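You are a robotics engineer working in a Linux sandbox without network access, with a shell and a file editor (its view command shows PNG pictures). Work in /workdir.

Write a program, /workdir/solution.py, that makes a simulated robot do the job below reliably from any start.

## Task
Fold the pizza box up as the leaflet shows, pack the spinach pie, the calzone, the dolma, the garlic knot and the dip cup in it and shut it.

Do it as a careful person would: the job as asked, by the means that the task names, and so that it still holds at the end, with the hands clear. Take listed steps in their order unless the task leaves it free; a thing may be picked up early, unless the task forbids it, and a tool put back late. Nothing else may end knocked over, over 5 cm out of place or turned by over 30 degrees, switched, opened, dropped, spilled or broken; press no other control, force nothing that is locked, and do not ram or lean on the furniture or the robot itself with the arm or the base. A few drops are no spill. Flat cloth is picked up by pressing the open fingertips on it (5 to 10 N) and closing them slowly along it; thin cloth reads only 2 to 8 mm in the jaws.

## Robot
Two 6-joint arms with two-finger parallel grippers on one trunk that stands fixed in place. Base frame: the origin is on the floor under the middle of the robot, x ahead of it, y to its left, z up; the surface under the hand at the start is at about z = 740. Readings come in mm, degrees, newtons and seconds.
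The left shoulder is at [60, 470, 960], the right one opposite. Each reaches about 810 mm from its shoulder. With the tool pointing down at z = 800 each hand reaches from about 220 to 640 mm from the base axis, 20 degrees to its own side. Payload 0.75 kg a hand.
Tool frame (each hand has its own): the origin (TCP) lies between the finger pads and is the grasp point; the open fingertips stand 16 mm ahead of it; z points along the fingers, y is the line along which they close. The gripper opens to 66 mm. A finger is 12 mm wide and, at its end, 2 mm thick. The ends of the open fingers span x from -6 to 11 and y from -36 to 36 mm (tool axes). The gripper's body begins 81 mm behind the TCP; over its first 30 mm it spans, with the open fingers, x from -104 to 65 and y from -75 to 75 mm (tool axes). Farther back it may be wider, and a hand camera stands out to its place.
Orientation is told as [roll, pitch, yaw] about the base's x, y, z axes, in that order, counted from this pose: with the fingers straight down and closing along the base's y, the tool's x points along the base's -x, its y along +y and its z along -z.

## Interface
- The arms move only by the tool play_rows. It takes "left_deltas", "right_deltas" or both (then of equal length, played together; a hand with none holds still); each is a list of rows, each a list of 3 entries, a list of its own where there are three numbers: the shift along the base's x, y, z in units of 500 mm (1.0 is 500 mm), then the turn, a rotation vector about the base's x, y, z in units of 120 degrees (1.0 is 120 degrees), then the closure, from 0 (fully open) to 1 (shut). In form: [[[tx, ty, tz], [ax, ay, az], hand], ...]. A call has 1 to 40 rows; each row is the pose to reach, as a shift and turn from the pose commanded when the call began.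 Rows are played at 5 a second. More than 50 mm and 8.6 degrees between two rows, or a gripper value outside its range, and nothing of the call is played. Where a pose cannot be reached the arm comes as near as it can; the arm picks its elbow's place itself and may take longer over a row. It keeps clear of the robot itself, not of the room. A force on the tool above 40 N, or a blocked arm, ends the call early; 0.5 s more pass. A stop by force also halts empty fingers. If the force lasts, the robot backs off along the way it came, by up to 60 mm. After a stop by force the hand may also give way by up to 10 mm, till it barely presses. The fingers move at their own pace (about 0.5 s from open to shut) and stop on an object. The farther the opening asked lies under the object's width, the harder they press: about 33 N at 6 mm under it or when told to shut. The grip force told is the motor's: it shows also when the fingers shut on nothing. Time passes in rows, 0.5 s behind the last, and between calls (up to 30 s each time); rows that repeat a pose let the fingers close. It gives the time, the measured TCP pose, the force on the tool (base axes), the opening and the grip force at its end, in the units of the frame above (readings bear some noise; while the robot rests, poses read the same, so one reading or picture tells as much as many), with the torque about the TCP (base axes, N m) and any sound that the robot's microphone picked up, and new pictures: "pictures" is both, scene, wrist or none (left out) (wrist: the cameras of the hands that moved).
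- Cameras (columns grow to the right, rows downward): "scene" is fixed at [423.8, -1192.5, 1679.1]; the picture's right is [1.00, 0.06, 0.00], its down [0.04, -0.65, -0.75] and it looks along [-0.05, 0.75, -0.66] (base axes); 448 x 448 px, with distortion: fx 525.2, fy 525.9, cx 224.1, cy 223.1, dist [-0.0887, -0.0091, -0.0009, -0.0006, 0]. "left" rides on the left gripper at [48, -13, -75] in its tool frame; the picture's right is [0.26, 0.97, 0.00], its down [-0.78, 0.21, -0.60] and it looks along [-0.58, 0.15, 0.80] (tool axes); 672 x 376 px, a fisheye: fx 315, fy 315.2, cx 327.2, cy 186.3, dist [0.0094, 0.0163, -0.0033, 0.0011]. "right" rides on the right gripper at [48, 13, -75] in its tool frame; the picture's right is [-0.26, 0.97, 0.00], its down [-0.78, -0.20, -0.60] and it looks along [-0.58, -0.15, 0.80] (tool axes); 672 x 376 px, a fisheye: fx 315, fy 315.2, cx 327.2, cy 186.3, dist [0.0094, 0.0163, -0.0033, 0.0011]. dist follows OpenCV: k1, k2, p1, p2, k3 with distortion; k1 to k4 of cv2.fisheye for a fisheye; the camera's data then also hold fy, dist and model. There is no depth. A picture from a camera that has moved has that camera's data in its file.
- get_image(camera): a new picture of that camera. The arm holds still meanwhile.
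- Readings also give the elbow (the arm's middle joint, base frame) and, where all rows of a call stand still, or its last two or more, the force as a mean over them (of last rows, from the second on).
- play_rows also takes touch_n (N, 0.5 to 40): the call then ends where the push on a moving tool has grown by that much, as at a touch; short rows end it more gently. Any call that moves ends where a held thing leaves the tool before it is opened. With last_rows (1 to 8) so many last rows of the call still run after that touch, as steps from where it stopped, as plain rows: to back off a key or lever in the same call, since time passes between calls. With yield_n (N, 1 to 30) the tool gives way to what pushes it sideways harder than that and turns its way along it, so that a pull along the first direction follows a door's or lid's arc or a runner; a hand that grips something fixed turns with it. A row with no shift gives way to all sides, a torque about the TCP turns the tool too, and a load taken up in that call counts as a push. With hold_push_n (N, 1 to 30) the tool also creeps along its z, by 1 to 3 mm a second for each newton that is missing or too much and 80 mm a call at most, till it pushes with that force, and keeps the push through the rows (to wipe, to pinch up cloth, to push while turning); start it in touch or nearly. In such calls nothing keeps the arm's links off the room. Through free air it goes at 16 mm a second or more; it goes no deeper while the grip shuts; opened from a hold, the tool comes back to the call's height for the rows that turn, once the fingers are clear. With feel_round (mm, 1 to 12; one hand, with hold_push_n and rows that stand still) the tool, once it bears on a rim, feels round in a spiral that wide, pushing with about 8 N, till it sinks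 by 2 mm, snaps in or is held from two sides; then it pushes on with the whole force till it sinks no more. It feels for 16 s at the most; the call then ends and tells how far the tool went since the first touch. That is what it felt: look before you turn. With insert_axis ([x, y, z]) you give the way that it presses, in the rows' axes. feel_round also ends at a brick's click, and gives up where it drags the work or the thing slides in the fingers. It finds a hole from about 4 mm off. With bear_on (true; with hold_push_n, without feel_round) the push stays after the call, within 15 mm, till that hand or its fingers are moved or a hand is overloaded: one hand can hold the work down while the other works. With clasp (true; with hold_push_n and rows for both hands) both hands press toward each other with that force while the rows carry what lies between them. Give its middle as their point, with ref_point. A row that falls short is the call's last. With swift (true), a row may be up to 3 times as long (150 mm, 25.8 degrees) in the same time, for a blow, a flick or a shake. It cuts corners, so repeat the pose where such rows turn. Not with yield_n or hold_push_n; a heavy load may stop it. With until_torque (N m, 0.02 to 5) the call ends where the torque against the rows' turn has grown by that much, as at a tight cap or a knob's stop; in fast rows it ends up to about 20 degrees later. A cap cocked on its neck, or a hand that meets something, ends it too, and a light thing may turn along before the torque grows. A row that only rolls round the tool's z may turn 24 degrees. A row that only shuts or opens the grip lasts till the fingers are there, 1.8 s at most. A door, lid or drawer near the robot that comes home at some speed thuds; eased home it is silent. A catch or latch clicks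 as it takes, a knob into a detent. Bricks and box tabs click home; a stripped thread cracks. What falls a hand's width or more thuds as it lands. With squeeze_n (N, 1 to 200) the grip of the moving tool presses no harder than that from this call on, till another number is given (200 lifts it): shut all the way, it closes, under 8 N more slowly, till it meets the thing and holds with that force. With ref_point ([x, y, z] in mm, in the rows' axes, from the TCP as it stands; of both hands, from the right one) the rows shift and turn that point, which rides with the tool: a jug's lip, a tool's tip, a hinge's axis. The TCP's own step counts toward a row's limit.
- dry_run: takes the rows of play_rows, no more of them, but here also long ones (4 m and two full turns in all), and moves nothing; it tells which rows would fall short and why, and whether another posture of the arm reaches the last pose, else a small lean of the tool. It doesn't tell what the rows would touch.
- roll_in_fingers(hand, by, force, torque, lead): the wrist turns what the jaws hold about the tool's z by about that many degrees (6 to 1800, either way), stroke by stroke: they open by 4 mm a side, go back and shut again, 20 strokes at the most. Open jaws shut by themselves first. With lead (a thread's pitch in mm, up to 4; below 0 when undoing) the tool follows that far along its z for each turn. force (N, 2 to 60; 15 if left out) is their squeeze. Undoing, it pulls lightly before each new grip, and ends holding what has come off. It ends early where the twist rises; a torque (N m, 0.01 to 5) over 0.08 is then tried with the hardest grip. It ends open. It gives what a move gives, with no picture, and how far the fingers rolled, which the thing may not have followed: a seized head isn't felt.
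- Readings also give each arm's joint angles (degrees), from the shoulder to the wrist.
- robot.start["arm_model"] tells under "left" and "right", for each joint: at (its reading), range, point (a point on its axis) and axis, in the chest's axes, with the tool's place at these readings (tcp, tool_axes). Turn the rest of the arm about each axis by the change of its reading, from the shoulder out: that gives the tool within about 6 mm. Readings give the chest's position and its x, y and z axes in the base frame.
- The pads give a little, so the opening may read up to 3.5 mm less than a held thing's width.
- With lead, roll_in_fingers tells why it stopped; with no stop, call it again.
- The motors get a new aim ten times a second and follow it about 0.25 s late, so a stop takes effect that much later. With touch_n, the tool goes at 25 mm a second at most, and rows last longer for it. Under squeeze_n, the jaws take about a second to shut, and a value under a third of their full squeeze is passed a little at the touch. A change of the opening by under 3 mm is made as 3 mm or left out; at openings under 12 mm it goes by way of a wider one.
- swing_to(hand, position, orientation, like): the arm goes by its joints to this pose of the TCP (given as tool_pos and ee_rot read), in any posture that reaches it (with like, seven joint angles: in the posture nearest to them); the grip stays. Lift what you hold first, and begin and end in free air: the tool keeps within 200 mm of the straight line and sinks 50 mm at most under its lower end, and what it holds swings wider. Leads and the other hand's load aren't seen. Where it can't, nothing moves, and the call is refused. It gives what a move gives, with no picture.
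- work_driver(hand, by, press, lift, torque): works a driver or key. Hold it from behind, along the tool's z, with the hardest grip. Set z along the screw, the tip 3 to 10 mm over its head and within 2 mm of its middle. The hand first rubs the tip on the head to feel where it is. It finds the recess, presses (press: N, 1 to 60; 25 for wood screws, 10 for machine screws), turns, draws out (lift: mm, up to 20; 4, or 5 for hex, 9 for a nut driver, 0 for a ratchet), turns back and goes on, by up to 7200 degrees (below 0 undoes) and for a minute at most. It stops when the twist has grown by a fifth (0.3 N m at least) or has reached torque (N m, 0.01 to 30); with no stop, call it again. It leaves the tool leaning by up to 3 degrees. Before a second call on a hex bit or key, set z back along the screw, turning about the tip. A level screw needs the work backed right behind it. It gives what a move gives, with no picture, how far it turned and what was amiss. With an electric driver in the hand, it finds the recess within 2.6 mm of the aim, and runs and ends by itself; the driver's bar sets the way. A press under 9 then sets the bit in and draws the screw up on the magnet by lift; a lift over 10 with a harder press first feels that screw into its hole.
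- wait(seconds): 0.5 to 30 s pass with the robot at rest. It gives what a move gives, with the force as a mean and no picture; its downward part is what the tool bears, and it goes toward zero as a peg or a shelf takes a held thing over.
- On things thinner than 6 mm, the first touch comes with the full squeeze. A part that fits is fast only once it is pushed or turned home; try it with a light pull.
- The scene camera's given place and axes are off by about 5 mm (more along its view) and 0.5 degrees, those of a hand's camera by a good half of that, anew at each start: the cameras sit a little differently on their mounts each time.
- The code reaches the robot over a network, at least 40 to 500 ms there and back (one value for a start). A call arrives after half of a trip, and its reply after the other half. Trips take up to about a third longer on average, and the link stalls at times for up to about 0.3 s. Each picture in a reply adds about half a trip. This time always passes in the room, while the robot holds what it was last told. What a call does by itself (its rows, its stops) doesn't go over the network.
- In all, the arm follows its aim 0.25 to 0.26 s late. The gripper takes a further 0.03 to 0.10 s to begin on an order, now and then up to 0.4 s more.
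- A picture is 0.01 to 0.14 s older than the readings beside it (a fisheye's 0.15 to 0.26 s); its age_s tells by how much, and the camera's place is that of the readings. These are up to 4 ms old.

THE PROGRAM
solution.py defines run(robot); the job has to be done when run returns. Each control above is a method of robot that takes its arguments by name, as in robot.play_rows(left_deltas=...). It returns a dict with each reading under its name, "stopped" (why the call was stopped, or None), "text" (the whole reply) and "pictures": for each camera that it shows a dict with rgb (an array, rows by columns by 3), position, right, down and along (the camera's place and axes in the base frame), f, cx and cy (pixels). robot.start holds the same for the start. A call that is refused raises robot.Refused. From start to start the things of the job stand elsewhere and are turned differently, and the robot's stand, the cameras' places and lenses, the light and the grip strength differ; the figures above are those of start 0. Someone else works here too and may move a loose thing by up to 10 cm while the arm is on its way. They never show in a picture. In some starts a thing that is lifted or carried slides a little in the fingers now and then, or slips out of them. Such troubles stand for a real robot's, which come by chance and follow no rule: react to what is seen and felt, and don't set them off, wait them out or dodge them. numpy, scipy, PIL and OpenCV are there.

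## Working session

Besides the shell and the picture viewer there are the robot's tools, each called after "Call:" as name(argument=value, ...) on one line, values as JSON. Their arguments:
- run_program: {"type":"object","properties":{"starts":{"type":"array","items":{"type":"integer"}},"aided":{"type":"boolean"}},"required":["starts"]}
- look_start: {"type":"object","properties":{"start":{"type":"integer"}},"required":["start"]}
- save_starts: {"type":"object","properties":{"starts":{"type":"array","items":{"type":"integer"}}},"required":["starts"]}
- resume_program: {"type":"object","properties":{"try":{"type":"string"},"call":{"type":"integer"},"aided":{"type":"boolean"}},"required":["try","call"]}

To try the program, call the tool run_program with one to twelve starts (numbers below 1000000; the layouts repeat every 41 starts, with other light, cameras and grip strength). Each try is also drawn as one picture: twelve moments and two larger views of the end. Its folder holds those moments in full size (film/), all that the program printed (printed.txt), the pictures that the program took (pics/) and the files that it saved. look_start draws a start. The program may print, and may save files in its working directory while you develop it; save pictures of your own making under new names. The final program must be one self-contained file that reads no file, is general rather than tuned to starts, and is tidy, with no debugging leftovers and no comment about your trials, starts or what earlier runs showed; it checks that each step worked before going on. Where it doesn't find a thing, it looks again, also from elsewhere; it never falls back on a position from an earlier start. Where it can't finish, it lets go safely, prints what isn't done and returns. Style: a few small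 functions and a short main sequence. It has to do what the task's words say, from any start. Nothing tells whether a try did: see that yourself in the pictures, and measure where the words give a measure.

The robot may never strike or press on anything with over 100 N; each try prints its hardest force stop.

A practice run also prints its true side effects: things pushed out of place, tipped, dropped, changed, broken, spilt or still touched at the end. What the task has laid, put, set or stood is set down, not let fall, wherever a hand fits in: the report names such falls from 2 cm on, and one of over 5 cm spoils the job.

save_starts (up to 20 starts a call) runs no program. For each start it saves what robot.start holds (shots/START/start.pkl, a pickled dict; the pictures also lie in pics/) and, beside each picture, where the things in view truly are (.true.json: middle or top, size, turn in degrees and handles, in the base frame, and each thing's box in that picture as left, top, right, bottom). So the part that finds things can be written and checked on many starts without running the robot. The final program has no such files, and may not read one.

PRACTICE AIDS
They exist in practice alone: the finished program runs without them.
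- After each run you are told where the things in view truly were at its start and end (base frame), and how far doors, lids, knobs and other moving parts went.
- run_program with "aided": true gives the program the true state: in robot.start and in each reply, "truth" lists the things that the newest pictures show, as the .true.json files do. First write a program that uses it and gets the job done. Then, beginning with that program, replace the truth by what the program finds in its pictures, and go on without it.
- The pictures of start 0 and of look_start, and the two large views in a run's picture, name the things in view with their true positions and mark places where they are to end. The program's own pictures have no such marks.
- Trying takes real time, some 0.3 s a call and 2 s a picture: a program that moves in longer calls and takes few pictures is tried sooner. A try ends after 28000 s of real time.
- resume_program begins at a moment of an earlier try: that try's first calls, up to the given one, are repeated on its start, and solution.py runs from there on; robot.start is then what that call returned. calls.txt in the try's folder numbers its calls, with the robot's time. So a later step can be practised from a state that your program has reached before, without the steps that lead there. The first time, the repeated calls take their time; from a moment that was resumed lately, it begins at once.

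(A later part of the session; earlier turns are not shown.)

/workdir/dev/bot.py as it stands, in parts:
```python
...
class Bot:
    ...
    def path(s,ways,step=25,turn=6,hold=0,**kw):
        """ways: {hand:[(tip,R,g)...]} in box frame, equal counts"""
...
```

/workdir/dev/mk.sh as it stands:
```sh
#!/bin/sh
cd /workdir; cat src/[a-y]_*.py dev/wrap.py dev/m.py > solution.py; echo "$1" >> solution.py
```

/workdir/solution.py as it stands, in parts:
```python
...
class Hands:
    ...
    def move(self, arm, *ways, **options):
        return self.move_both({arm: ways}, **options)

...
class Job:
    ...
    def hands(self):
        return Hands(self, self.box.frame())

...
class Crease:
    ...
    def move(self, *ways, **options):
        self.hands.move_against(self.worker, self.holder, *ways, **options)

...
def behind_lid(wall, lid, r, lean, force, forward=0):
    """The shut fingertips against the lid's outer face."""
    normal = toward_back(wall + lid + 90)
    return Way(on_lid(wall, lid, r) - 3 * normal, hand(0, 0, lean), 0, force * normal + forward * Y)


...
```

Call:
run_program(starts=[100,205,312,417,523,626,734,841,957,1069])

```text
start 100: the program ran to its end; ended at 1371 s after 472 calls; force stops 0; side effects: none; picture: runs/081_start100/film.png
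truly, at the start (base frame, mm): pizza box middle [323.0, -1.0, 741.0], turned -178.0 degrees; spinach pie middle [406.0, 321.0, 751.0], turned -44.0 degrees; pizza box inside top [323.0, -2.0, 743.0], turned -178.0 degrees; calzone middle [240.0, 374.0, 751.0], turned -152.0 degrees; dolma middle [417.0, -403.0, 750.0], turned 75.0 degrees; garlic knot middle [303.0, -433.0, 751.0], turned 19.0 degrees; dip cup middle [542.0, -91.0, 752.0], turned 115.0 degrees; pizza box front wall middle [318.0, 121.0, 741.0], turned to -0.0 degrees (shut 90.0, open 0.0); pizza box wall top middle [317.0, 148.0, 741.0], turned to -0.0 degrees (shut 90.0, open 0.0); pizza box inner wall middle [315.0, 176.0, 741.0], turned to 0.0 degrees (shut 90.0, open 0.0); pizza box left front ear middle [434.0, 127.0, 741.0], turned to -0.0 degrees (shut 90.0, open 0.0); pizza box left side middle [439.0, 4.0, 741.0], turned to 0.0 degrees (shut 90.0, open 0.0); pizza box left lid wing middle [439.0, -236.0, 741.0], turned to 0.0 degrees (shut 90.0, open 0.0); pizza box right front ear middle [202.0, 117.0, 741.0], turned to -0.0 degrees (shut 90.0, open 0.0); pizza box right side middle [207.0, -5.0, 741.0], turned to 0.0 degrees (shut 90.0, open 0.0); pizza box lid middle [333.0, -238.0, 741.0], turned to 0.0 degrees (shut 90.0, open 0.0)
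truly, at the end (base frame, mm): pizza box middle [404.0, 34.0, 741.0], turned -177.0 degrees; pizza box wall top middle [400.0, 128.0, 791.0], turned to 89.7 degrees (shut 90.0, open 0.0); pizza box front wall middle [400.0, 131.0, 766.0], turned to 89.4 degrees (shut 90.0, open 0.0); pizza box inner wall middle [400.0, 124.0, 766.0], turned to 89.4 degrees (shut 90.0, open 0.0); pizza box lid flap middle [401.0, 120.0, 769.0], turned to 86.7 degrees (shut 90.0, open 0.0); pizza box back wall middle [409.0, -63.0, 766.0], turned to 87.5 degrees (shut 90.0, open 0.0)
truly, parts that move: pizza box front wall turns from 90 (shut) to 0 (open) degrees: -0 at the start, -0 to 90.5 on the way, 89.4 at the end; pizza box wall top turns from 90 (shut) to 0 (open) degrees: -0 at the start, -0.1 to 97.3 on the way, 89.7 at the end; pizza box inner wall turns from 90 (shut) to 0 (open) degrees: 0 at the start, -0.1 to 109 on the way, 89.4 at the end; pizza box left front ear turns from 90 (shut) to 0 (open) degrees: -0 at the start, -74.8 to 147.6 on the way, 89.6 at the end; pizza box left side turns from 90 (shut) to 0 (open) degrees: 0 at the start, 0 to 159.7 on the way, 90.4 at the end; pizza box left lid wing turns from 90 (shut) to 0 (open) degrees: 0 at the start, 0 to 162.2 on the way, 96.6 at the end; pizza box right front ear turns from 90 (shut) to 0 (open) degrees: -0 at the start, -59.6 to 147.9 on the way, 89.6 at the end; pizza box right side turns from 90 (shut) to 0 (open) degrees: 0 at the start, 0 to 154.9 on the way, 89.9 at the end

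start 205: the program ran to its end; ended at 1785 s after 581 calls; force stops 0; side effects: none; picture: runs/081_start205/film.png
truly, at the start (base frame, mm): pizza box middle [398.0, -18.0, 741.0], turned 173.0 degrees; spinach pie middle [447.0, 289.0, 751.0], turned -113.0 degrees; pizza box inside top [398.0, -20.0, 743.0], turned 173.0 degrees; calzone middle [420.0, 380.0, 751.0], turned -29.0 degrees; dolma middle [316.0, -420.0, 750.0], turned 179.0 degrees; garlic knot middle [314.0, -585.0, 751.0], turned -111.0 degrees; dip cup middle [571.0, 173.0, 752.0], turned -172.0 degrees; pizza box back wall middle [382.0, -138.0, 741.0], turned to -0.0 degrees (shut 90.0, open 0.0); pizza box lid middle [367.0, -253.0, 741.0], turned to 0.0 degrees (shut 90.0, open 0.0); pizza box right back ear middle [267.0, -123.0, 741.0], turned to 0.0 degrees (shut 90.0, open 0.0); pizza box right front ear middle [299.0, 118.0, 741.0], turned to -0.0 degrees (shut 90.0, open 0.0); pizza box left back ear middle [497.0, -153.0, 741.0], turned to 0.0 degrees (shut 90.0, open 0.0); pizza box front wall middle [414.0, 102.0, 741.0], turned to -0.0 degrees (shut 90.0, open 0.0); pizza box right lid wing middle [262.0, -243.0, 741.0], turned to 0.0 degrees (shut 90.0, open 0.0); pizza box wall top middle [417.0, 130.0, 741.0], turned to -0.0 degrees (shut 90.0, open 0.0); pizza box left lid wing middle [472.0, -270.0, 741.0], turned to 0.0 degrees (shut 90.0, open 0.0)
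truly, at the end (base frame, mm): pizza box middle [391.0, 22.0, 741.0], turned -177.0 degrees; pizza box wall top middle [386.0, 116.0, 791.0], turned to 90.3 degrees (shut 90.0, open 0.0); pizza box front wall middle [386.0, 119.0, 766.0], turned to 89.4 degrees (shut 90.0, open 0.0); pizza box inner wall middle [386.0, 112.0, 766.0], turned to 88.8 degrees (shut 90.0, open 0.0); pizza box lid flap middle [387.0, 107.0, 766.0], turned to 86.2 degrees (shut 90.0, open 0.0); pizza box back wall middle [396.0, -75.0, 766.0], turned to 87.8 degrees (shut 90.0, open 0.0)
truly, parts that move: pizza box back wall turns from 90 (shut) to 0 (open) degrees: -0 at the start, -4.6 to 90.7 on the way, 87.8 at the end; pizza box lid turns from 90 (shut) to 0 (open) degrees: 0 at the start, -1.8 to 93.8 on the way, 93.6 at the end; pizza box right back ear turns from 90 (shut) to 0 (open) degrees: 0 at the start, -54.9 to 158.7 on the way, 89.9 at the end; pizza box right front ear turns from 90 (shut) to 0 (open) degrees: -0 at the start, -54.9 to 147.5 on the way, 89.6 at the end; pizza box left back ear turns from 90 (shut) to 0 (open) degrees: 0 at the start, -74.4 to 157.3 on the way, 89.9 at the end; pizza box front wall turns from 90 (shut) to 0 (open) degrees: -0 at the start, -0 to 90.5 on the way, 89.4 at the end; pizza box right lid wing turns from 90 (shut) to 0 (open) degrees: 0 at the start, 0 to 160 on the way, 95.4 at the end; pizza box wall top turns from 90 (shut) to 0 (open) degrees: -0 at the start, -0 to 97.3 on the way, 90.3 at the end

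start 312: the program ran to its end; ended at 1599 s after 571 calls; force stops 0; side effects: none; picture: runs/081_start312/film.png
truly, at the start (base frame, mm): pizza box middle [426.0, 68.0, 741.0], turned 158.0 degrees; spinach pie middle [421.0, 341.0, 751.0], turned -143.0 degrees; pizza box inside top [425.0, 67.0, 743.0], turned 158.0 degrees; calzone middle [626.0, 430.0, 751.0], turned -179.0 degrees; dolma middle [433.0, -362.0, 750.0], turned 89.0 degrees; garlic knot middle [570.0, -272.0, 751.0], turned 126.0 degrees; dip cup middle [523.0, 366.0, 752.0], turned -164.0 degrees; pizza box back wall middle [380.0, -44.0, 741.0], turned to -0.0 degrees (shut 90.0, open 0.0); pizza box right back ear middle [273.0, 0.0, 741.0], turned to 0.0 degrees (shut 90.0, open 0.0); pizza box lid middle [337.0, -152.0, 741.0], turned to 0.0 degrees (shut 90.0, open 0.0); pizza box right front ear middle [364.0, 225.0, 741.0], turned to -0.0 degrees (shut 90.0, open 0.0); pizza box wall top middle [481.0, 207.0, 741.0], turned to -0.0 degrees (shut 90.0, open 0.0); pizza box front wall middle [471.0, 181.0, 741.0], turned to -0.0 degrees (shut 90.0, open 0.0); pizza box right lid wing middle [237.0, -115.0, 741.0], turned to 0.0 degrees (shut 90.0, open 0.0); pizza box inner wall middle [492.0, 232.0, 741.0], turned to 0.0 degrees (shut 90.0, open 0.0); pizza box left back ear middle [488.0, -87.0, 741.0], turned to 0.0 degrees (shut 90.0, open 0.0)
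truly, at the end (base frame, mm): pizza box middle [400.0, 34.0, 741.0], turned -177.0 degrees; pizza box inside top [400.0, 32.0, 743.0], turned -177.0 degrees; pizza box wall top middle [395.0, 128.0, 791.0], turned to 89.6 degrees (shut 90.0, open 0.0); pizza box front wall middle [395.0, 131.0, 766.0], turned to 89.4 degrees (shut 90.0, open 0.0); pizza box inner wall middle [396.0, 124.0, 766.0], turned to 89.5 degrees (shut 90.0, open 0.0); pizza box lid flap middle [396.0, 119.0, 764.0], turned to 85.6 degrees (shut 90.0, open 0.0); pizza box back wall middle [406.0, -63.0, 766.0], turned to 87.8 degrees (shut 90.0, open 0.0); pizza box lid middle [401.0, 27.0, 787.0], turned to 94.2 degrees (shut 90.0, open 0.0)
truly, parts that move: pizza box back wall turns from 90 (shut) to 0 (open) degrees: -0 at the start, -3.3 to 90.7 on the way, 87.8 at the end; pizza box right back ear turns from 90 (shut) to 0 (open) degrees: 0 at the start, -68.4 to 158 on the way, 90 at the end; pizza box lid turns from 90 (shut) to 0 (open) degrees: 0 at the start, -1.6 to 94.2 on the way, 94.2 at the end; pizza box right front ear turns from 90 (shut) to 0 (open) degrees: -0 at the start, -68.4 to 148 on the way, 89.6 at the end; pizza box wall top turns from 90 (shut) to 0 (open) degrees: -0 at the start, -0 to 97.8 on the way, 89.6 at the end; pizza box front wall turns from 90 (shut) to 0 (open) degrees: -0 at the start, -0 to 90.6 on the way, 89.4 at the end; pizza box right lid wing turns from 90 (shut) to 0 (open) degrees: 0 at the start, 0 to 160 on the way, 95 at the end; pizza box inner wall turns from 90 (shut) to 0 (open) degrees: 0 at the start, 0 to 109.1 on the way, 89.5 at the end

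start 417: the program ran to its end; ended at 1528 s after 546 calls; force stops 0; side effects: none; picture: runs/081_start417/film.png
truly, at the start (base frame, mm): pizza box middle [329.0, -4.0, 741.0], turned -159.0 degrees; spinach pie middle [297.0, 339.0, 751.0], turned -12.0 degrees; pizza box inside top [329.0, -6.0, 743.0], turned -159.0 degrees; calzone middle [447.0, 321.0, 751.0], turned 36.0 degrees; dolma middle [236.0, -330.0, 750.0], turned -56.0 degrees; garlic knot middle [285.0, -485.0, 751.0], turned 79.0 degrees; dip cup middle [531.0, 201.0, 752.0], turned -20.0 degrees; pizza box back wall middle [372.0, -117.0, 741.0], turned to -0.0 degrees (shut 90.0, open 0.0); pizza box wall top middle [275.0, 135.0, 741.0], turned to -0.0 degrees (shut 90.0, open 0.0); pizza box inner wall middle [265.0, 160.0, 741.0], turned to 0.0 degrees (shut 90.0, open 0.0); pizza box front wall middle [285.0, 109.0, 741.0], turned to -0.0 degrees (shut 90.0, open 0.0); pizza box right back ear middle [264.0, -159.0, 741.0], turned to 0.0 degrees (shut 90.0, open 0.0); pizza box left front ear middle [393.0, 152.0, 741.0], turned to -0.0 degrees (shut 90.0, open 0.0); pizza box lid middle [414.0, -226.0, 741.0], turned to 0.0 degrees (shut 90.0, open 0.0); pizza box right lid wing middle [316.0, -267.0, 741.0], turned to 0.0 degrees (shut 90.0, open 0.0); pizza box right side middle [220.0, -46.0, 741.0], turned to 0.0 degrees (shut 90.0, open 0.0)
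truly, at the end (base frame, mm): pizza box middle [402.0, 27.0, 741.0], turned -178.0 degrees; pizza box wall top middle [398.0, 120.0, 791.0], turned to 89.6 degrees (shut 90.0, open 0.0); pizza box front wall middle [398.0, 123.0, 766.0], turned to 89.4 degrees (shut 90.0, open 0.0); pizza box inner wall middle [398.0, 116.0, 766.0], turned to 89.6 degrees (shut 90.0, open 0.0); pizza box lid flap middle [398.0, 112.0, 764.0], turned to 85.6 degrees (shut 90.0, open 0.0); pizza box back wall middle [405.0, -71.0, 766.0], turned to 87.9 degrees (shut 90.0, open 0.0)
truly, parts that move: pizza box back wall turns from 90 (shut) to 0 (open) degrees: -0 at the start, -3.4 to 90.7 on the way, 87.9 at the end; pizza box wall top turns from 90 (shut) to 0 (open) degrees: -0 at the start, -0 to 97.8 on the way, 89.6 at the end; pizza box inner wall turns from 90 (shut) to 0 (open) degrees: 0 at the start, 0 to 108.5 on the way, 89.6 at the end; pizza box front wall turns from 90 (shut) to 0 (open) degrees: -0 at the start, -0 to 90.5 on the way, 89.4 at the end; pizza box right back ear turns from 90 (shut) to 0 (open) degrees: 0 at the start, -63.5 to 158.6 on the way, 89.8 at the end; pizza box left front ear turns from 90 (shut) to 0 (open) degrees: -0 at the start, -72.9 to 149.1 on the way, 89.6 at the end; pizza box lid turns from 90 (shut) to 0 (open) degrees: 0 at the start, -1.9 to 94.4 on the way, 94.2 at the end; pizza box right lid wing turns from 90 (shut) to 0 (open) degrees: 0 at the start, 0 to 161.7 on the way, 96 at the end

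start 523: the program ran to its end; ended at 1401 s after 491 calls; force stops 0; side effects: none; picture: runs/081_start523/film.png
truly, at the start (base frame, mm): pizza box middle [407.0, 86.0, 741.0], turned 176.0 degrees; spinach pie middle [395.0, 387.0, 751.0], turned -149.0 degrees; pizza box inside top [407.0, 84.0, 743.0], turned 176.0 degrees; dolma middle [424.0, -387.0, 750.0], turned 177.0 degrees; garlic knot middle [599.0, -111.0, 751.0], turned -59.0 degrees; dip cup middle [571.0, 323.0, 752.0], turned -160.0 degrees; pizza box inner wall middle [420.0, 262.0, 741.0], turned to 0.0 degrees (shut 90.0, open 0.0); pizza box wall top middle [418.0, 235.0, 741.0], turned to -0.0 degrees (shut 90.0, open 0.0); pizza box back wall middle [398.0, -35.0, 741.0], turned to -0.0 degrees (shut 90.0, open 0.0); pizza box lid middle [390.0, -151.0, 741.0], turned to 0.0 degrees (shut 90.0, open 0.0); pizza box right back ear middle [282.0, -26.0, 741.0], turned to 0.0 degrees (shut 90.0, open 0.0); pizza box right lid wing middle [283.0, -146.0, 741.0], turned to 0.0 degrees (shut 90.0, open 0.0); pizza box front wall middle [416.0, 207.0, 741.0], turned to -0.0 degrees (shut 90.0, open 0.0); pizza box left front ear middle [532.0, 200.0, 741.0], turned to -0.0 degrees (shut 90.0, open 0.0); pizza box right front ear middle [300.0, 217.0, 741.0], turned to -0.0 degrees (shut 90.0, open 0.0); pizza box left lid wing middle [495.0, -162.0, 741.0], turned to 0.0 degrees (shut 90.0, open 0.0)
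truly, at the end (base frame, mm): pizza box middle [400.0, 20.0, 741.0], turned -178.0 degrees; pizza box inside top [400.0, 19.0, 743.0], turned -178.0 degrees; pizza box wall top middle [397.0, 114.0, 791.0], turned to 88.8 degrees (shut 90.0, open 0.0); pizza box front wall middle [397.0, 117.0, 766.0], turned to 89.4 degrees (shut 90.0, open 0.0); pizza box inner wall middle [397.0, 110.0, 767.0], turned to 90.3 degrees (shut 90.0, open 0.0); pizza box lid flap middle [397.0, 106.0, 765.0], turned to 86.1 degrees (shut 90.0, open 0.0); pizza box back wall middle [403.0, -77.0, 766.0], turned to 88.0 degrees (shut 90.0, open 0.0)
truly, parts that move: pizza box inner wall turns from 90 (shut) to 0 (open) degrees: 0 at the start, 0 to 110.2 on the way, 90.3 at the end; pizza box wall top turns from 90 (shut) to 0 (open) degrees: -0 at the start, -0 to 97.5 on the way, 88.8 at the end; pizza box back wall turns from 90 (shut) to 0 (open) degrees: -0 at the start, -3.2 to 90.7 on the way, 88 at the end; pizza box lid turns from 90 (shut) to 0 (open) degrees: 0 at the start, -1.4 to 94.1 on the way, 93.7 at the end; pizza box right back ear turns from 90 (shut) to 0 (open) degrees: 0 at the start, -63.9 to 158.1 on the way, 90 at the end; pizza box right lid wing turns from 90 (shut) to 0 (open) degrees: 0 at the start, 0 to 161.7 on the way, 96.2 at the end; pizza box front wall turns from 90 (shut) to 0 (open) degrees: -0 at the start, -0 to 90.6 on the way, 89.4 at the end; pizza box left front ear turns from 90 (shut) to 0 (open) degrees: -0 at the start, -75.6 to 147.6 on the way, 89.6 at the end

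start 626: the program ran to its end; ended at 1450 s after 508 calls; force stops 0; side effects: none; picture: runs/081_start626/film.png
truly, at the start (base frame, mm): pizza box middle [434.0, 74.0, 741.0], turned -161.0 degrees; spinach pie middle [351.0, 392.0, 751.0], turned -57.0 degrees; pizza box inside top [434.0, 72.0, 743.0], turned -161.0 degrees; calzone middle [315.0, 310.0, 751.0], turned 176.0 degrees; dolma middle [665.0, -366.0, 750.0], turned -13.0 degrees; garlic knot middle [357.0, -465.0, 751.0], turned -100.0 degrees; dip cup middle [610.0, 393.0, 752.0], turned 83.0 degrees; pizza box wall top middle [386.0, 215.0, 741.0], turned to -0.0 degrees (shut 90.0, open 0.0); pizza box front wall middle [395.0, 189.0, 741.0], turned to -0.0 degrees (shut 90.0, open 0.0); pizza box inner wall middle [377.0, 241.0, 741.0], turned to 0.0 degrees (shut 90.0, open 0.0); pizza box right back ear middle [363.0, -78.0, 741.0], turned to 0.0 degrees (shut 90.0, open 0.0); pizza box right front ear middle [285.0, 152.0, 741.0], turned to -0.0 degrees (shut 90.0, open 0.0); pizza box right lid wing middle [410.0, -188.0, 741.0], turned to 0.0 degrees (shut 90.0, open 0.0); pizza box left front ear middle [504.0, 227.0, 741.0], turned to -0.0 degrees (shut 90.0, open 0.0); pizza box right side middle [324.0, 36.0, 741.0], turned to 0.0 degrees (shut 90.0, open 0.0); pizza box back wall middle [473.0, -41.0, 741.0], turned to -0.0 degrees (shut 90.0, open 0.0)
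truly, at the end (base frame, mm): pizza box middle [399.0, 25.0, 741.0], turned -177.0 degrees; pizza box inside top [399.0, 24.0, 743.0], turned -177.0 degrees; pizza box wall top middle [395.0, 119.0, 791.0], turned to 89.1 degrees (shut 90.0, open 0.0); pizza box front wall middle [395.0, 122.0, 766.0], turned to 89.4 degrees (shut 90.0, open 0.0); pizza box lid flap middle [395.0, 110.0, 764.0], turned to 85.4 degrees (shut 90.0, open 0.0); pizza box back wall middle [403.0, -72.0, 766.0], turned to 87.6 degrees (shut 90.0, open 0.0)
truly, parts that move: pizza box wall top turns from 90 (shut) to 0 (open) degrees: -0 at the start, -0.1 to 91.9 on the way, 89.1 at the end; pizza box front wall turns from 90 (shut) to 0 (open) degrees: -0 at the start, -0 to 90.6 on the way, 89.4 at the end; pizza box inner wall turns from 90 (shut) to 0 (open) degrees: 0 at the start, -0.1 to 110.8 on the way, 90.1 at the end; pizza box right back ear turns from 90 (shut) to 0 (open) degrees: 0 at the start, -65.9 to 157.6 on the way, 89.5 at the end; pizza box right front ear turns from 90 (shut) to 0 (open) degrees: -0 at the start, -66 to 147.2 on the way, 89.6 at the end; pizza box right lid wing turns from 90 (shut) to 0 (open) degrees: 0 at the start, 0 to 164.9 on the way, 98.2 at the end; pizza box left front ear turns from 90 (shut) to 0 (open) degrees: -0 at the start, -76.8 to 148.1 on the way, 89.6 at the end; pizza box right side turns from 90 (shut) to 0 (open) degrees: 0 at the start, 0 to 156.9 on the way, 90.6 at the end

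start 734: the program ran to its end; ended at 1426 s after 506 calls; force stops 0; side effects: none; picture: runs/081_start734/film.png
truly, at the start (base frame, mm): pizza box middle [479.0, 22.0, 741.0], turned -177.0 degrees; spinach pie middle [387.0, 305.0, 751.0], turned -117.0 degrees; pizza box inside top [479.0, 20.0, 743.0], turned -177.0 degrees; calzone middle [497.0, 386.0, 751.0], turned 149.0 degrees; dolma middle [331.0, -353.0, 750.0], turned -76.0 degrees; garlic knot middle [322.0, -495.0, 751.0], turned -23.0 degrees; dip cup middle [636.0, 355.0, 752.0], turned -94.0 degrees; pizza box right back ear middle [369.0, -105.0, 741.0], turned to 0.0 degrees (shut 90.0, open 0.0); pizza box back wall middle [485.0, -99.0, 741.0], turned to -0.0 degrees (shut 90.0, open 0.0); pizza box right lid wing middle [386.0, -224.0, 741.0], turned to 0.0 degrees (shut 90.0, open 0.0); pizza box lid middle [492.0, -215.0, 741.0], turned to 0.0 degrees (shut 90.0, open 0.0); pizza box right side middle [363.0, 16.0, 741.0], turned to 0.0 degrees (shut 90.0, open 0.0); pizza box left back ear middle [601.0, -92.0, 741.0], turned to 0.0 degrees (shut 90.0, open 0.0); pizza box left lid wing middle [598.0, -212.0, 741.0], turned to 0.0 degrees (shut 90.0, open 0.0); pizza box lid flap middle [498.0, -326.0, 741.0], turned to 0.0 degrees (shut 90.0, open 0.0); pizza box right front ear middle [356.0, 138.0, 741.0], turned to -0.0 degrees (shut 90.0, open 0.0)
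truly, at the end (base frame, mm): pizza box middle [397.0, 28.0, 741.0], turned -178.0 degrees; pizza box inside top [397.0, 26.0, 743.0], turned -178.0 degrees; pizza box wall top middle [393.0, 121.0, 791.0], turned to 89.5 degrees (shut 90.0, open 0.0); pizza box front wall middle [393.0, 125.0, 766.0], turned to 89.4 degrees (shut 90.0, open 0.0); pizza box inner wall middle [394.0, 118.0, 766.0], turned to 89.7 degrees (shut 90.0, open 0.0); pizza box lid flap middle [394.0, 113.0, 765.0], turned to 86.0 degrees (shut 90.0, open 0.0); pizza box back wall middle [401.0, -69.0, 766.0], turned to 87.9 degrees (shut 90.0, open 0.0)
truly, parts that move: pizza box right back ear turns from 90 (shut) to 0 (open) degrees: 0 at the start, -69.8 to 157.8 on the way, 89.9 at the end; pizza box back wall turns from 90 (shut) to 0 (open) degrees: -0 at the start, -3.6 to 90.7 on the way, 87.9 at the end; pizza box right lid wing turns from 90 (shut) to 0 (open) degrees: 0 at the start, 0 to 162.6 on the way, 96.4 at the end; pizza box lid turns from 90 (shut) to 0 (open) degrees: 0 at the start, -1.8 to 94 on the way, 93.8 at the end; pizza box right side turns from 90 (shut) to 0 (open) degrees: 0 at the start, 0 to 158.1 on the way, 90.5 at the end; pizza box left back ear turns from 90 (shut) to 0 (open) degrees: 0 at the start, -76 to 157.3 on the way, 89.9 at the end; pizza box left lid wing turns from 90 (shut) to 0 (open) degrees: 0 at the start, 0 to 164.8 on the way, 97.6 at the end; pizza box lid flap turns from 90 (shut) to 0 (open) degrees: 0 at the start, 0 to 122.9 on the way, 86 at the end

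start 841: the program ran to its end; ended at 1763 s after 585 calls; force stops 0; side effects: none; picture: runs/081_start841/film.png
truly, at the start (base frame, mm): pizza box middle [402.0, -59.0, 741.0], turned 12.0 degrees; spinach pie middle [604.0, 326.0, 751.0], turned 136.0 degrees; pizza box inside top [401.0, -57.0, 743.0], turned 12.0 degrees; calzone middle [451.0, 350.0, 751.0], turned -53.0 degrees; dolma middle [287.0, -296.0, 750.0], turned 47.0 degrees; garlic knot middle [240.0, -199.0, 751.0], turned 44.0 degrees; dip cup middle [331.0, 458.0, 752.0], turned -72.0 degrees; pizza box lid middle [351.0, 173.0, 741.0], turned to 0.0 degrees (shut 90.0, open 0.0); pizza box lid flap middle [327.0, 281.0, 741.0], turned to 0.0 degrees (shut 90.0, open 0.0); pizza box right lid wing middle [454.0, 199.0, 741.0], turned to 0.0 degrees (shut 90.0, open 0.0); pizza box left lid wing middle [246.0, 153.0, 741.0], turned to 0.0 degrees (shut 90.0, open 0.0); pizza box back wall middle [376.0, 59.0, 741.0], turned to -0.0 degrees (shut 90.0, open 0.0); pizza box right back ear middle [489.0, 84.0, 741.0], turned to 0.0 degrees (shut 90.0, open 0.0); pizza box left side middle [288.0, -84.0, 741.0], turned to 0.0 degrees (shut 90.0, open 0.0); pizza box left back ear middle [262.0, 34.0, 741.0], turned to 0.0 degrees (shut 90.0, open 0.0); pizza box left front ear middle [314.0, -204.0, 741.0], turned to -0.0 degrees (shut 90.0, open 0.0)
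truly, at the end (base frame, mm): pizza box inside top [399.0, -24.0, 743.0], turned -3.0 degrees; pizza box wall top middle [394.0, -119.0, 791.0], turned to 89.8 degrees (shut 90.0, open 0.0); pizza box front wall middle [394.0, -122.0, 766.0], turned to 89.4 degrees (shut 90.0, open 0.0); pizza box inner wall middle [394.0, -115.0, 766.0], turned to 89.3 degrees (shut 90.0, open 0.0); pizza box back wall middle [404.0, 72.0, 766.0], turned to 87.8 degrees (shut 90.0, open 0.0)
truly, parts that move: pizza box lid turns from 90 (shut) to 0 (open) degrees: 0 at the start, -1.3 to 93.8 on the way, 93.8 at the end; pizza box lid flap turns from 90 (shut) to 0 (open) degrees: 0 at the start, 0 to 124.1 on the way, 86 at the end; pizza box right lid wing turns from 90 (shut) to 0 (open) degrees: 0 at the start, 0 to 159.3 on the way, 94.2 at the end; pizza box left lid wing turns from 90 (shut) to 0 (open) degrees: 0 at the start, 0 to 157.7 on the way, 93.5 at the end; pizza box back wall turns from 90 (shut) to 0 (open) degrees: -0 at the start, -4.9 to 90.7 on the way, 87.8 at the end; pizza box right back ear turns from 90 (shut) to 0 (open) degrees: 0 at the start, -73.1 to 154.9 on the way, 89.6 at the end; pizza box left side turns from 90 (shut) to 0 (open) degrees: 0 at the start, 0 to 158.4 on the way, 89.9 at the end; pizza box left back ear turns from 90 (shut) to 0 (open) degrees: 0 at the start, -70.7 to 157.9 on the way, 89.6 at the end

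start 957: the program ran to its end; ended at 1430 s after 490 calls; force stops 0; side effects: none; picture: runs/081_start957/film.png
truly, at the start (base frame, mm): pizza box middle [260.0, -4.0, 741.0], turned 163.0 degrees; spinach pie middle [329.0, 370.0, 751.0], turned 160.0 degrees; pizza box inside top [260.0, -6.0, 743.0], turned 163.0 degrees; calzone middle [419.0, 217.0, 751.0], turned -58.0 degrees; dolma middle [280.0, -402.0, 750.0], turned -136.0 degrees; garlic knot middle [334.0, -511.0, 751.0], turned -165.0 degrees; dip cup middle [227.0, 317.0, 752.0], turned -99.0 degrees; pizza box left back ear middle [336.0, -154.0, 741.0], turned to 0.0 degrees (shut 90.0, open 0.0); pizza box back wall middle [225.0, -120.0, 741.0], turned to -0.0 degrees (shut 90.0, open 0.0); pizza box left side middle [371.0, -38.0, 741.0], turned to 0.0 degrees (shut 90.0, open 0.0); pizza box left lid wing middle [292.0, -265.0, 741.0], turned to 0.0 degrees (shut 90.0, open 0.0); pizza box wall top middle [303.0, 138.0, 741.0], turned to -0.0 degrees (shut 90.0, open 0.0); pizza box inner wall middle [311.0, 165.0, 741.0], turned to 0.0 degrees (shut 90.0, open 0.0); pizza box front wall middle [295.0, 112.0, 741.0], turned to -0.0 degrees (shut 90.0, open 0.0); pizza box lid middle [191.0, -231.0, 741.0], turned to 0.0 degrees (shut 90.0, open 0.0); pizza box left front ear middle [407.0, 79.0, 741.0], turned to -0.0 degrees (shut 90.0, open 0.0)
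truly, at the end (base frame, mm): pizza box middle [390.0, 25.0, 741.0], turned -178.0 degrees; pizza box inside top [390.0, 23.0, 743.0], turned -178.0 degrees; pizza box wall top middle [386.0, 119.0, 791.0], turned to 90.5 degrees (shut 90.0, open 0.0); pizza box front wall middle [386.0, 122.0, 766.0], turned to 89.4 degrees (shut 90.0, open 0.0); pizza box inner wall middle [386.0, 115.0, 766.0], turned to 88.6 degrees (shut 90.0, open 0.0); pizza box lid flap middle [386.0, 110.0, 764.0], turned to 85.9 degrees (shut 90.0, open 0.0); pizza box back wall middle [393.0, -72.0, 766.0], turned to 88.1 degrees (shut 90.0, open 0.0)
truly, parts that move: pizza box left back ear turns from 90 (shut) to 0 (open) degrees: 0 at the start, -74 to 157.7 on the way, 89.6 at the end; pizza box back wall turns from 90 (shut) to 0 (open) degrees: -0 at the start, -2.6 to 90.7 on the way, 88.1 at the end; pizza box left side turns from 90 (shut) to 0 (open) degrees: 0 at the start, 0 to 159.4 on the way, 90 at the end; pizza box left lid wing turns from 90 (shut) to 0 (open) degrees: 0 at the start, 0 to 159.1 on the way, 94.7 at the end; pizza box wall top turns from 90 (shut) to 0 (open) degrees: -0 at the start, -0 to 98 on the way, 90.5 at the end; pizza box inner wall turns from 90 (shut) to 0 (open) degrees: 0 at the start, 0 to 109.2 on the way, 88.6 at the end; pizza box front wall turns from 90 (shut) to 0 (open) degrees: -0 at the start, -0 to 90.6 on the way, 89.4 at the end; pizza box lid turns from 90 (shut) to 0 (open) degrees: 0 at the start, -1.5 to 94.1 on the way, 93.9 at the end

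start 1069: the program ran to its end; ended at 1507 s after 521 calls; force stops 0; side effects: none; picture: runs/081_start1069/film.png
truly, at the start (base frame, mm): pizza box middle [338.0, 74.0, 741.0], turned 153.0 degrees; spinach pie middle [271.0, 463.0, 751.0], turned 150.0 degrees; pizza box inside top [337.0, 72.0, 743.0], turned 153.0 degrees; calzone middle [409.0, 364.0, 751.0], turned -114.0 degrees; dolma middle [362.0, -304.0, 750.0], turned 98.0 degrees; garlic knot middle [426.0, -322.0, 751.0], turned -26.0 degrees; dip cup middle [232.0, 301.0, 752.0], turned 157.0 degrees; pizza box left back ear middle [385.0, -87.0, 741.0], turned to 0.0 degrees (shut 90.0, open 0.0); pizza box back wall middle [282.0, -34.0, 741.0], turned to -0.0 degrees (shut 90.0, open 0.0); pizza box inner wall middle [420.0, 230.0, 741.0], turned to 0.0 degrees (shut 90.0, open 0.0); pizza box wall top middle [407.0, 206.0, 741.0], turned to -0.0 degrees (shut 90.0, open 0.0); pizza box left lid wing middle [321.0, -189.0, 741.0], turned to 0.0 degrees (shut 90.0, open 0.0); pizza box left side middle [441.0, 20.0, 741.0], turned to 0.0 degrees (shut 90.0, open 0.0); pizza box lid middle [229.0, -137.0, 741.0], turned to 0.0 degrees (shut 90.0, open 0.0); pizza box front wall middle [394.0, 181.0, 741.0], turned to -0.0 degrees (shut 90.0, open 0.0); pizza box right front ear middle [292.0, 236.0, 741.0], turned to -0.0 degrees (shut 90.0, open 0.0)
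truly, at the end (base frame, mm): pizza box middle [405.0, 32.0, 741.0], turned -177.0 degrees; pizza box wall top middle [401.0, 126.0, 791.0], turned to 90.4 degrees (shut 90.0, open 0.0); pizza box front wall middle [401.0, 129.0, 766.0], turned to 89.4 degrees (shut 90.0, open 0.0); pizza box lid flap middle [401.0, 117.0, 764.0], turned to 85.7 degrees (shut 90.0, open 0.0); pizza box back wall middle [410.0, -65.0, 766.0], turned to 88.0 degrees (shut 90.0, open 0.0)
truly, parts that move: pizza box left back ear turns from 90 (shut) to 0 (open) degrees: 0 at the start, -76.7 to 156.8 on the way, 90 at the end; pizza box back wall turns from 90 (shut) to 0 (open) degrees: -0 at the start, -3.5 to 90.7 on the way, 88 at the end; pizza box inner wall turns from 90 (shut) to 0 (open) degrees: 0 at the start, 0 to 109.4 on the way, 88.8 at the end; pizza box wall top turns from 90 (shut) to 0 (open) degrees: -0 at the start, -0 to 97.7 on the way, 90.4 at the end; pizza box left lid wing turns from 90 (shut) to 0 (open) degrees: 0 at the start, 0 to 162.5 on the way, 96.5 at the end; pizza box left side turns from 90 (shut) to 0 (open) degrees: 0 at the start, 0 to 160.3 on the way, 89.9 at the end; pizza box lid turns from 90 (shut) to 0 (open) degrees: 0 at the start, -1.8 to 94.5 on the way, 94.1 at the end; pizza box front wall turns from 90 (shut) to 0 (open) degrees: -0 at the start, -0 to 90.5 on the way, 89.4 at the end
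```

```bash
cd /workdir; cp -r src src_081; cp solution.py final_081.py; for d in runs/081_*; do echo $d $(cat $d/printed.txt | head -5); done; ls runs/081_start100 runs/081_start100/film; ls runs/081_start100/pics | tail -5
```

```text
runs/081_start100
runs/081_start1069
runs/081_start205
runs/081_start312
runs/081_start417
runs/081_start523
runs/081_start626
runs/081_start734
runs/081_start841
runs/081_start957
runs/081_start100:
calls.txt
film
film.png
pics
printed.txt
solution.py

runs/081_start100/film:
00_0s.png
01_184s.png
02_502s.png
03_687s.png
04_832s.png
05_911s.png
06_996s.png
07_1056s.png
08_1113s.png
09_1169s.png
10_1246s.png
11_1371s.png
509_left.png
510_right.json
510_right.png
511_scene.json
511_scene.png
```

View /workdir/runs/081_start100/film.png

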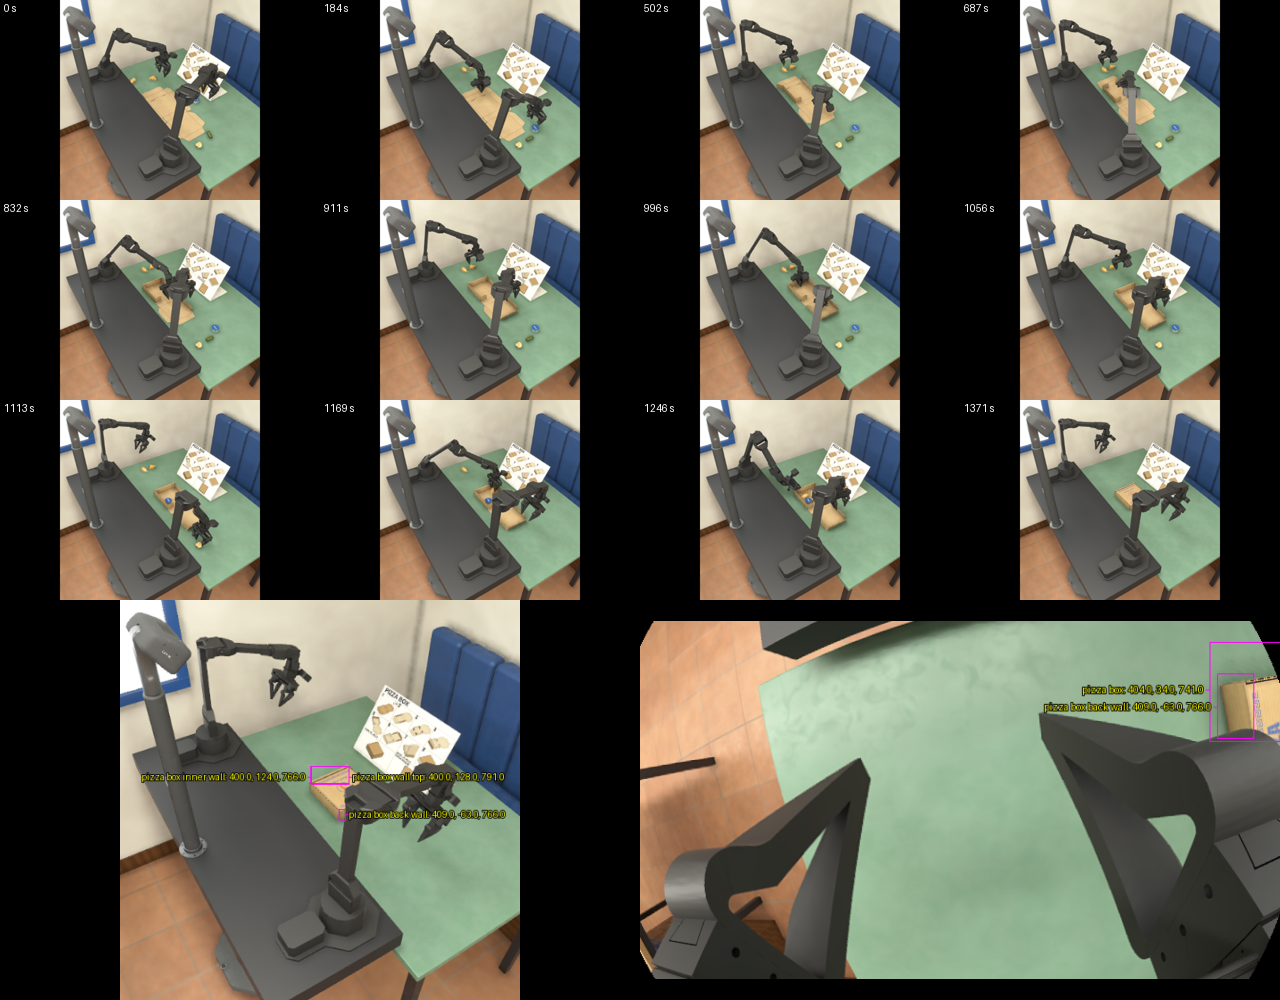

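```bash
cd /workdir; tail -60 runs/081_start100/calls.txt | cut -c1-120 | head -70; ls runs/081_start100/pics/*.png | tail -22 | xargs -n1 basename | tr '\n' ' '
```

```text
413 1173.2 s play_rows
414 1174.8 s play_rows
415 1176.1 s play_rows
416 1181.3 s play_rows
417 1187.0 s play_rows
418 1187.2 s get_image
419 1192.9 s play_rows
420 1201.5 s play_rows
421 1203.9 s play_rows
422 1206.2 s play_rows
423 1206.8 s get_image
424 1208.7 s play_rows
425 1212.7 s play_rows
426 1214.8 s play_rows
427 1220.3 s play_rows
428 1220.3 s get_image
429 1222.6 s play_rows
430 1224.0 s play_rows
431 1225.5 s play_rows
432 1226.9 s play_rows
433 1232.2 s play_rows
434 1237.9 s play_rows
435 1238.1 s get_image
436 1245.2 s play_rows
437 1245.3 s get_image
438 1246.2 s play_rows
439 1246.2 s get_image
440 1247.7 s play_rows
441 1249.5 s play_rows
442 1250.8 s play_rows
443 1255.0 s play_rows
444 1256.6 s play_rows
445 1259.4 s play_rows
446 1262.2 s play_rows
447 1272.7 s wait
448 1275.7 s play_rows
449 1279.2 s play_rows
450 1281.5 s play_rows
451 1290.4 s play_rows
452 1291.6 s play_rows
453 1304.2 s wait
454 1307.5 s play_rows
455 1313.4 s play_rows
456 1316.0 s play_rows
457 1317.8 s play_rows
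458 1319.3 s play_rows
459 1320.9 s play_rows
460 1322.3 s play_rows
461 1323.9 s play_rows
462 1325.3 s play_rows
463 1326.5 s play_rows
464 1328.0 s play_rows
465 1330.2 s play_rows
466 1345.8 s wait
467 1349.4 s play_rows
468 1354.4 s play_rows
469 1360.5 s play_rows
470 1360.6 s get_image
471 1366.0 s play_rows
472 1371.3 s play_rows
442_scene.png 444_left.png 445_left.png 446_scene.png 451_scene.png 455_left.png 456_left.png 457_right.png 458_scene.png 461_left.png 462_left.png 463_scene.png 468_scene.png 472_left.png 473_left.png 474_right.png 475_scene.png 477_scene.png 479_scene.png 509_left.png 510_right.png 511_scene.png 
```

```bash
cd /workdir; cat > dev/ends.py <<'E'
import sys,glob,cv2,numpy as np,os
rows=[]
for d in sorted(glob.glob('/workdir/runs/%s_*'%sys.argv[1]),key=lambda d:int(d.split('start')[-1])):
    P=sorted(glob.glob(d+'/pics/*.png'),key=lambda p:int(os.path.basename(p).split('_')[0]))
    W=[p for p in P if 'scene' not in p]
    # last two wrist pictures: after shutting; the two before them: before shutting
    ims=[cv2.resize(cv2.imread(p),(400,224),interpolation=cv2.INTER_AREA) for p in (W[-4],W[-2])]
    cv2.putText(ims[0],d.split('_')[-1],(5,20),0,.6,(0,0,255),2); rows.append(np.hstack(ims))
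if len(rows)%2: rows.append(rows[0]*0)
cv2.imwrite('/workdir/dev/v.png',np.vstack([np.hstack(rows[i:i+2]) for i in range(0,len(rows),2)]))
E
python3 dev/ends.py 081
```

```text
(no output)
```

View /workdir/dev/v.png

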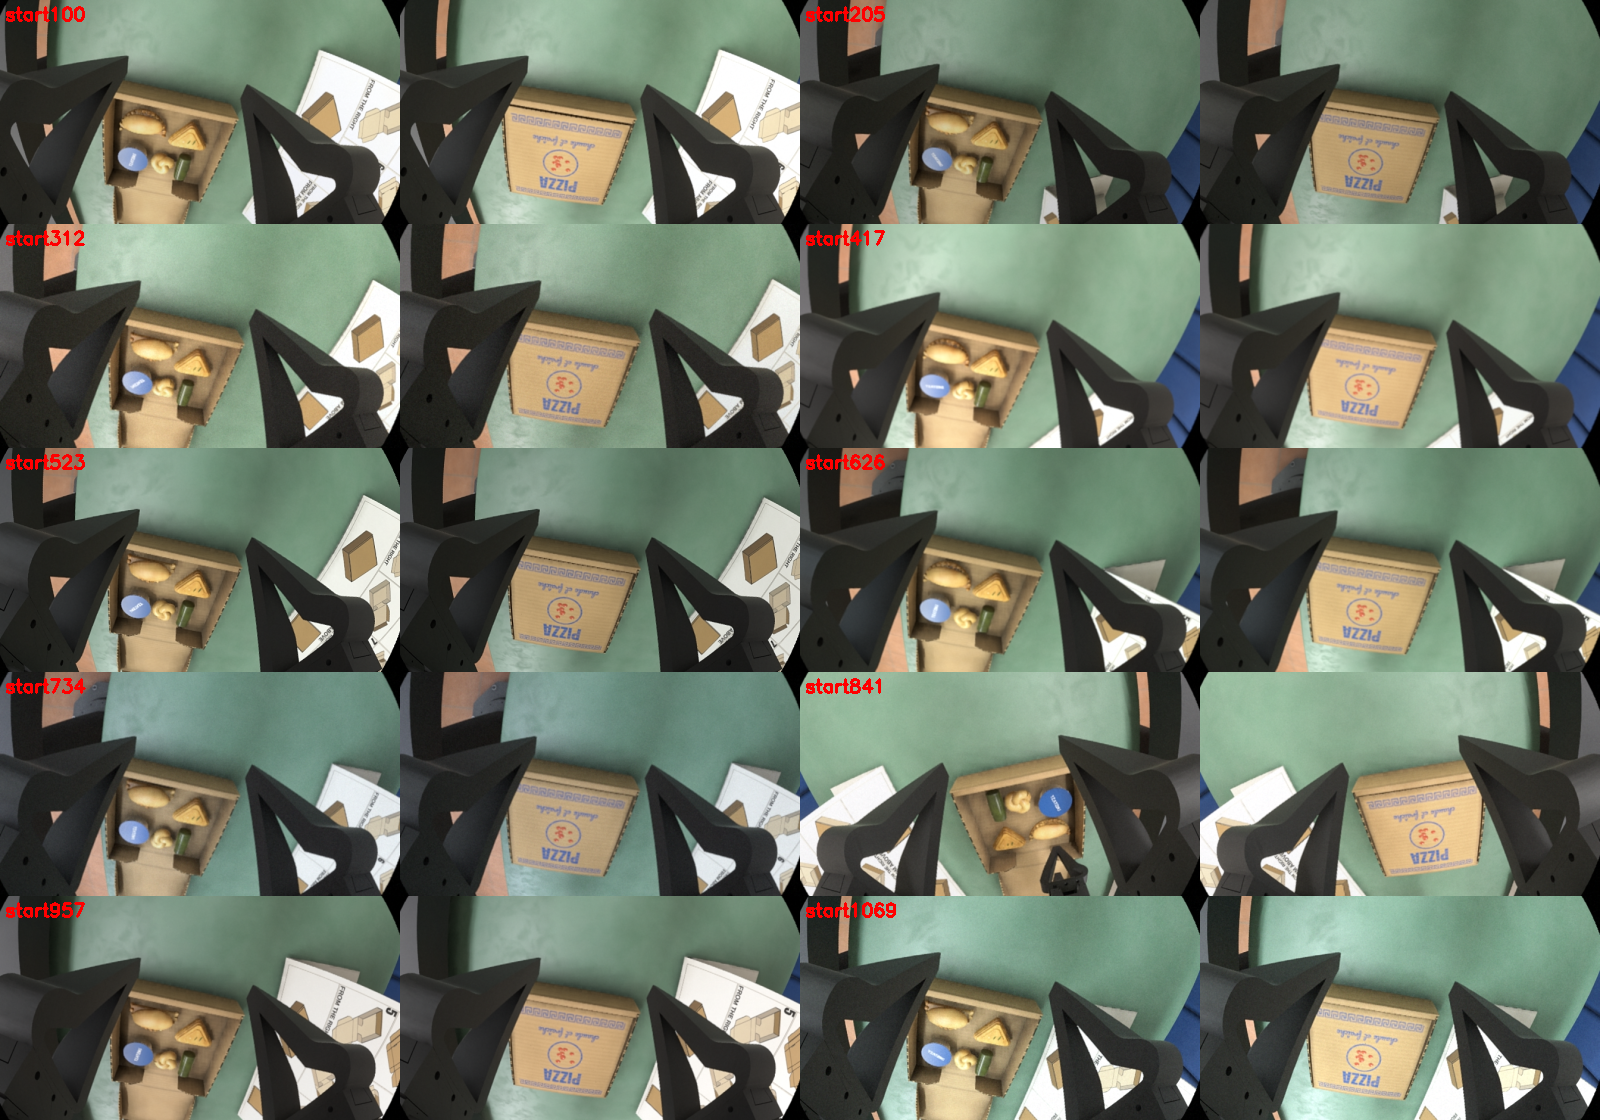

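```bash
cd /workdir; grep -n "shut the lid" -A4 runs/080_start1/out.txt; cat > dev/failshut.py <<'E'
_tf = tuck_flap; FAILS = [1]
def tuck_flap(hands, arm, presser):
    if FAILS:
        FAILS.pop()
        for lid, press, forward in ((70, 3, 0), (77, 6, 1), (83, 8, 1)):
            hands.move(presser, behind_lid(90, lid, 110, -48, press, forward), step=4, hold=1)
    else: _tf(hands, arm, presser)
E
N=$(grep "== shut the lid" runs/080_start1/out.txt | cut -d' ' -f1); echo $N; sh dev/mk.sh "RESUME=('080_start1',$N); TRACE=('shut',)"; cat dev/failshut.py >> solution.py
```

```text
75:471 == shut the lid
76-506 fit 579 0.000 [397 25 2.] [ 3.4 2.4 -0.5] bw=89/88 lid=88/94 flap=85/86 fbe=94/90
77-DONE
78-MF 68 0.0 0.0 0.0 0.0
79-508 calls 779 s real
471
```

Call:
resume_program(try="080_start1", call=471, aided=true)

```text
start 1: the program ran to its end; ended at 1540 s after 113 calls; force stops 0; side effects: none; picture: runs/082_start1/film.png
truly, at the start (base frame, mm): pizza box middle [312.0, 33.0, 741.0], turned 162.0 degrees; spinach pie middle [380.0, 446.0, 751.0], turned -88.0 degrees; pizza box inside top [312.0, 31.0, 743.0], turned 162.0 degrees; calzone middle [462.0, 265.0, 751.0], turned -83.0 degrees; dolma middle [359.0, -425.0, 750.0], turned -80.0 degrees; garlic knot middle [297.0, -418.0, 751.0], turned 87.0 degrees; dip cup middle [581.0, 339.0, 752.0], turned 62.0 degrees; pizza box left back ear middle [385.0, -118.0, 741.0], turned to 0.0 degrees (shut 90.0, open 0.0); pizza box left lid wing middle [339.0, -229.0, 741.0], turned to 0.0 degrees (shut 90.0, open 0.0); pizza box back wall middle [275.0, -82.0, 741.0], turned to -0.0 degrees (shut 90.0, open 0.0); pizza box inner wall middle [367.0, 201.0, 741.0], turned to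 0.0 degrees (shut 90.0, open 0.0); pizza box left side middle [423.0, -3.0, 741.0], turned to 0.0 degrees (shut 90.0, open 0.0); pizza box wall top middle [359.0, 175.0, 741.0], turned to -0.0 degrees (shut 90.0, open 0.0); pizza box front wall middle [350.0, 148.0, 741.0], turned to -0.0 degrees (shut 90.0, open 0.0); pizza box lid middle [239.0, -193.0, 741.0], turned to -0.0 degrees (shut 90.0, open 0.0); pizza box right front ear middle [240.0, 185.0, 741.0], turned to -0.0 degrees (shut 90.0, open 0.0)
truly, at the end (base frame, mm): pizza box middle [394.0, 25.0, 741.0], turned -177.0 degrees; pizza box inside top [394.0, 24.0, 743.0], turned -177.0 degrees; pizza box wall top middle [389.0, 119.0, 791.0], turned to 89.4 degrees (shut 90.0, open 0.0); pizza box front wall middle [389.0, 122.0, 766.0], turned to 89.4 degrees (shut 90.0, open 0.0); pizza box lid flap middle [389.0, 110.0, 766.0], turned to 85.9 degrees (shut 90.0, open 0.0); pizza box back wall middle [399.0, -72.0, 766.0], turned to 87.6 degrees (shut 90.0, open 0.0)
truly, parts that move: pizza box left back ear turns from 90 (shut) to 0 (open) degrees: 0 at the start, -69 to 157.4 on the way, 89.6 at the end; pizza box left lid wing turns from 90 (shut) to 0 (open) degrees: 0 at the start, 0 to 165.2 on the way, 98 at the end; pizza box back wall turns from 90 (shut) to 0 (open) degrees: -0 at the start, -3.8 to 90.8 on the way, 87.6 at the end; pizza box inner wall turns from 90 (shut) to 0 (open) degrees: 0 at the start, 0 to 110.1 on the way, 89.8 at the end; pizza box left side turns from 90 (shut) to 0 (open) degrees: 0 at the start, 0 to 158 on the way, 90.1 at the end; pizza box wall top turns from 90 (shut) to 0 (open) degrees: -0 at the start, -0 to 97.1 on the way, 89.4 at the end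; pizza box front wall turns from 90 (shut) to 0 (open) degrees: -0 at the start, -0 to 90.6 on the way, 89.4 at the end; pizza box lid turns from 90 (shut) to 0 (open) degrees: -0 at the start, -1.4 to 94.1 on the way, 93.9 at the end
```

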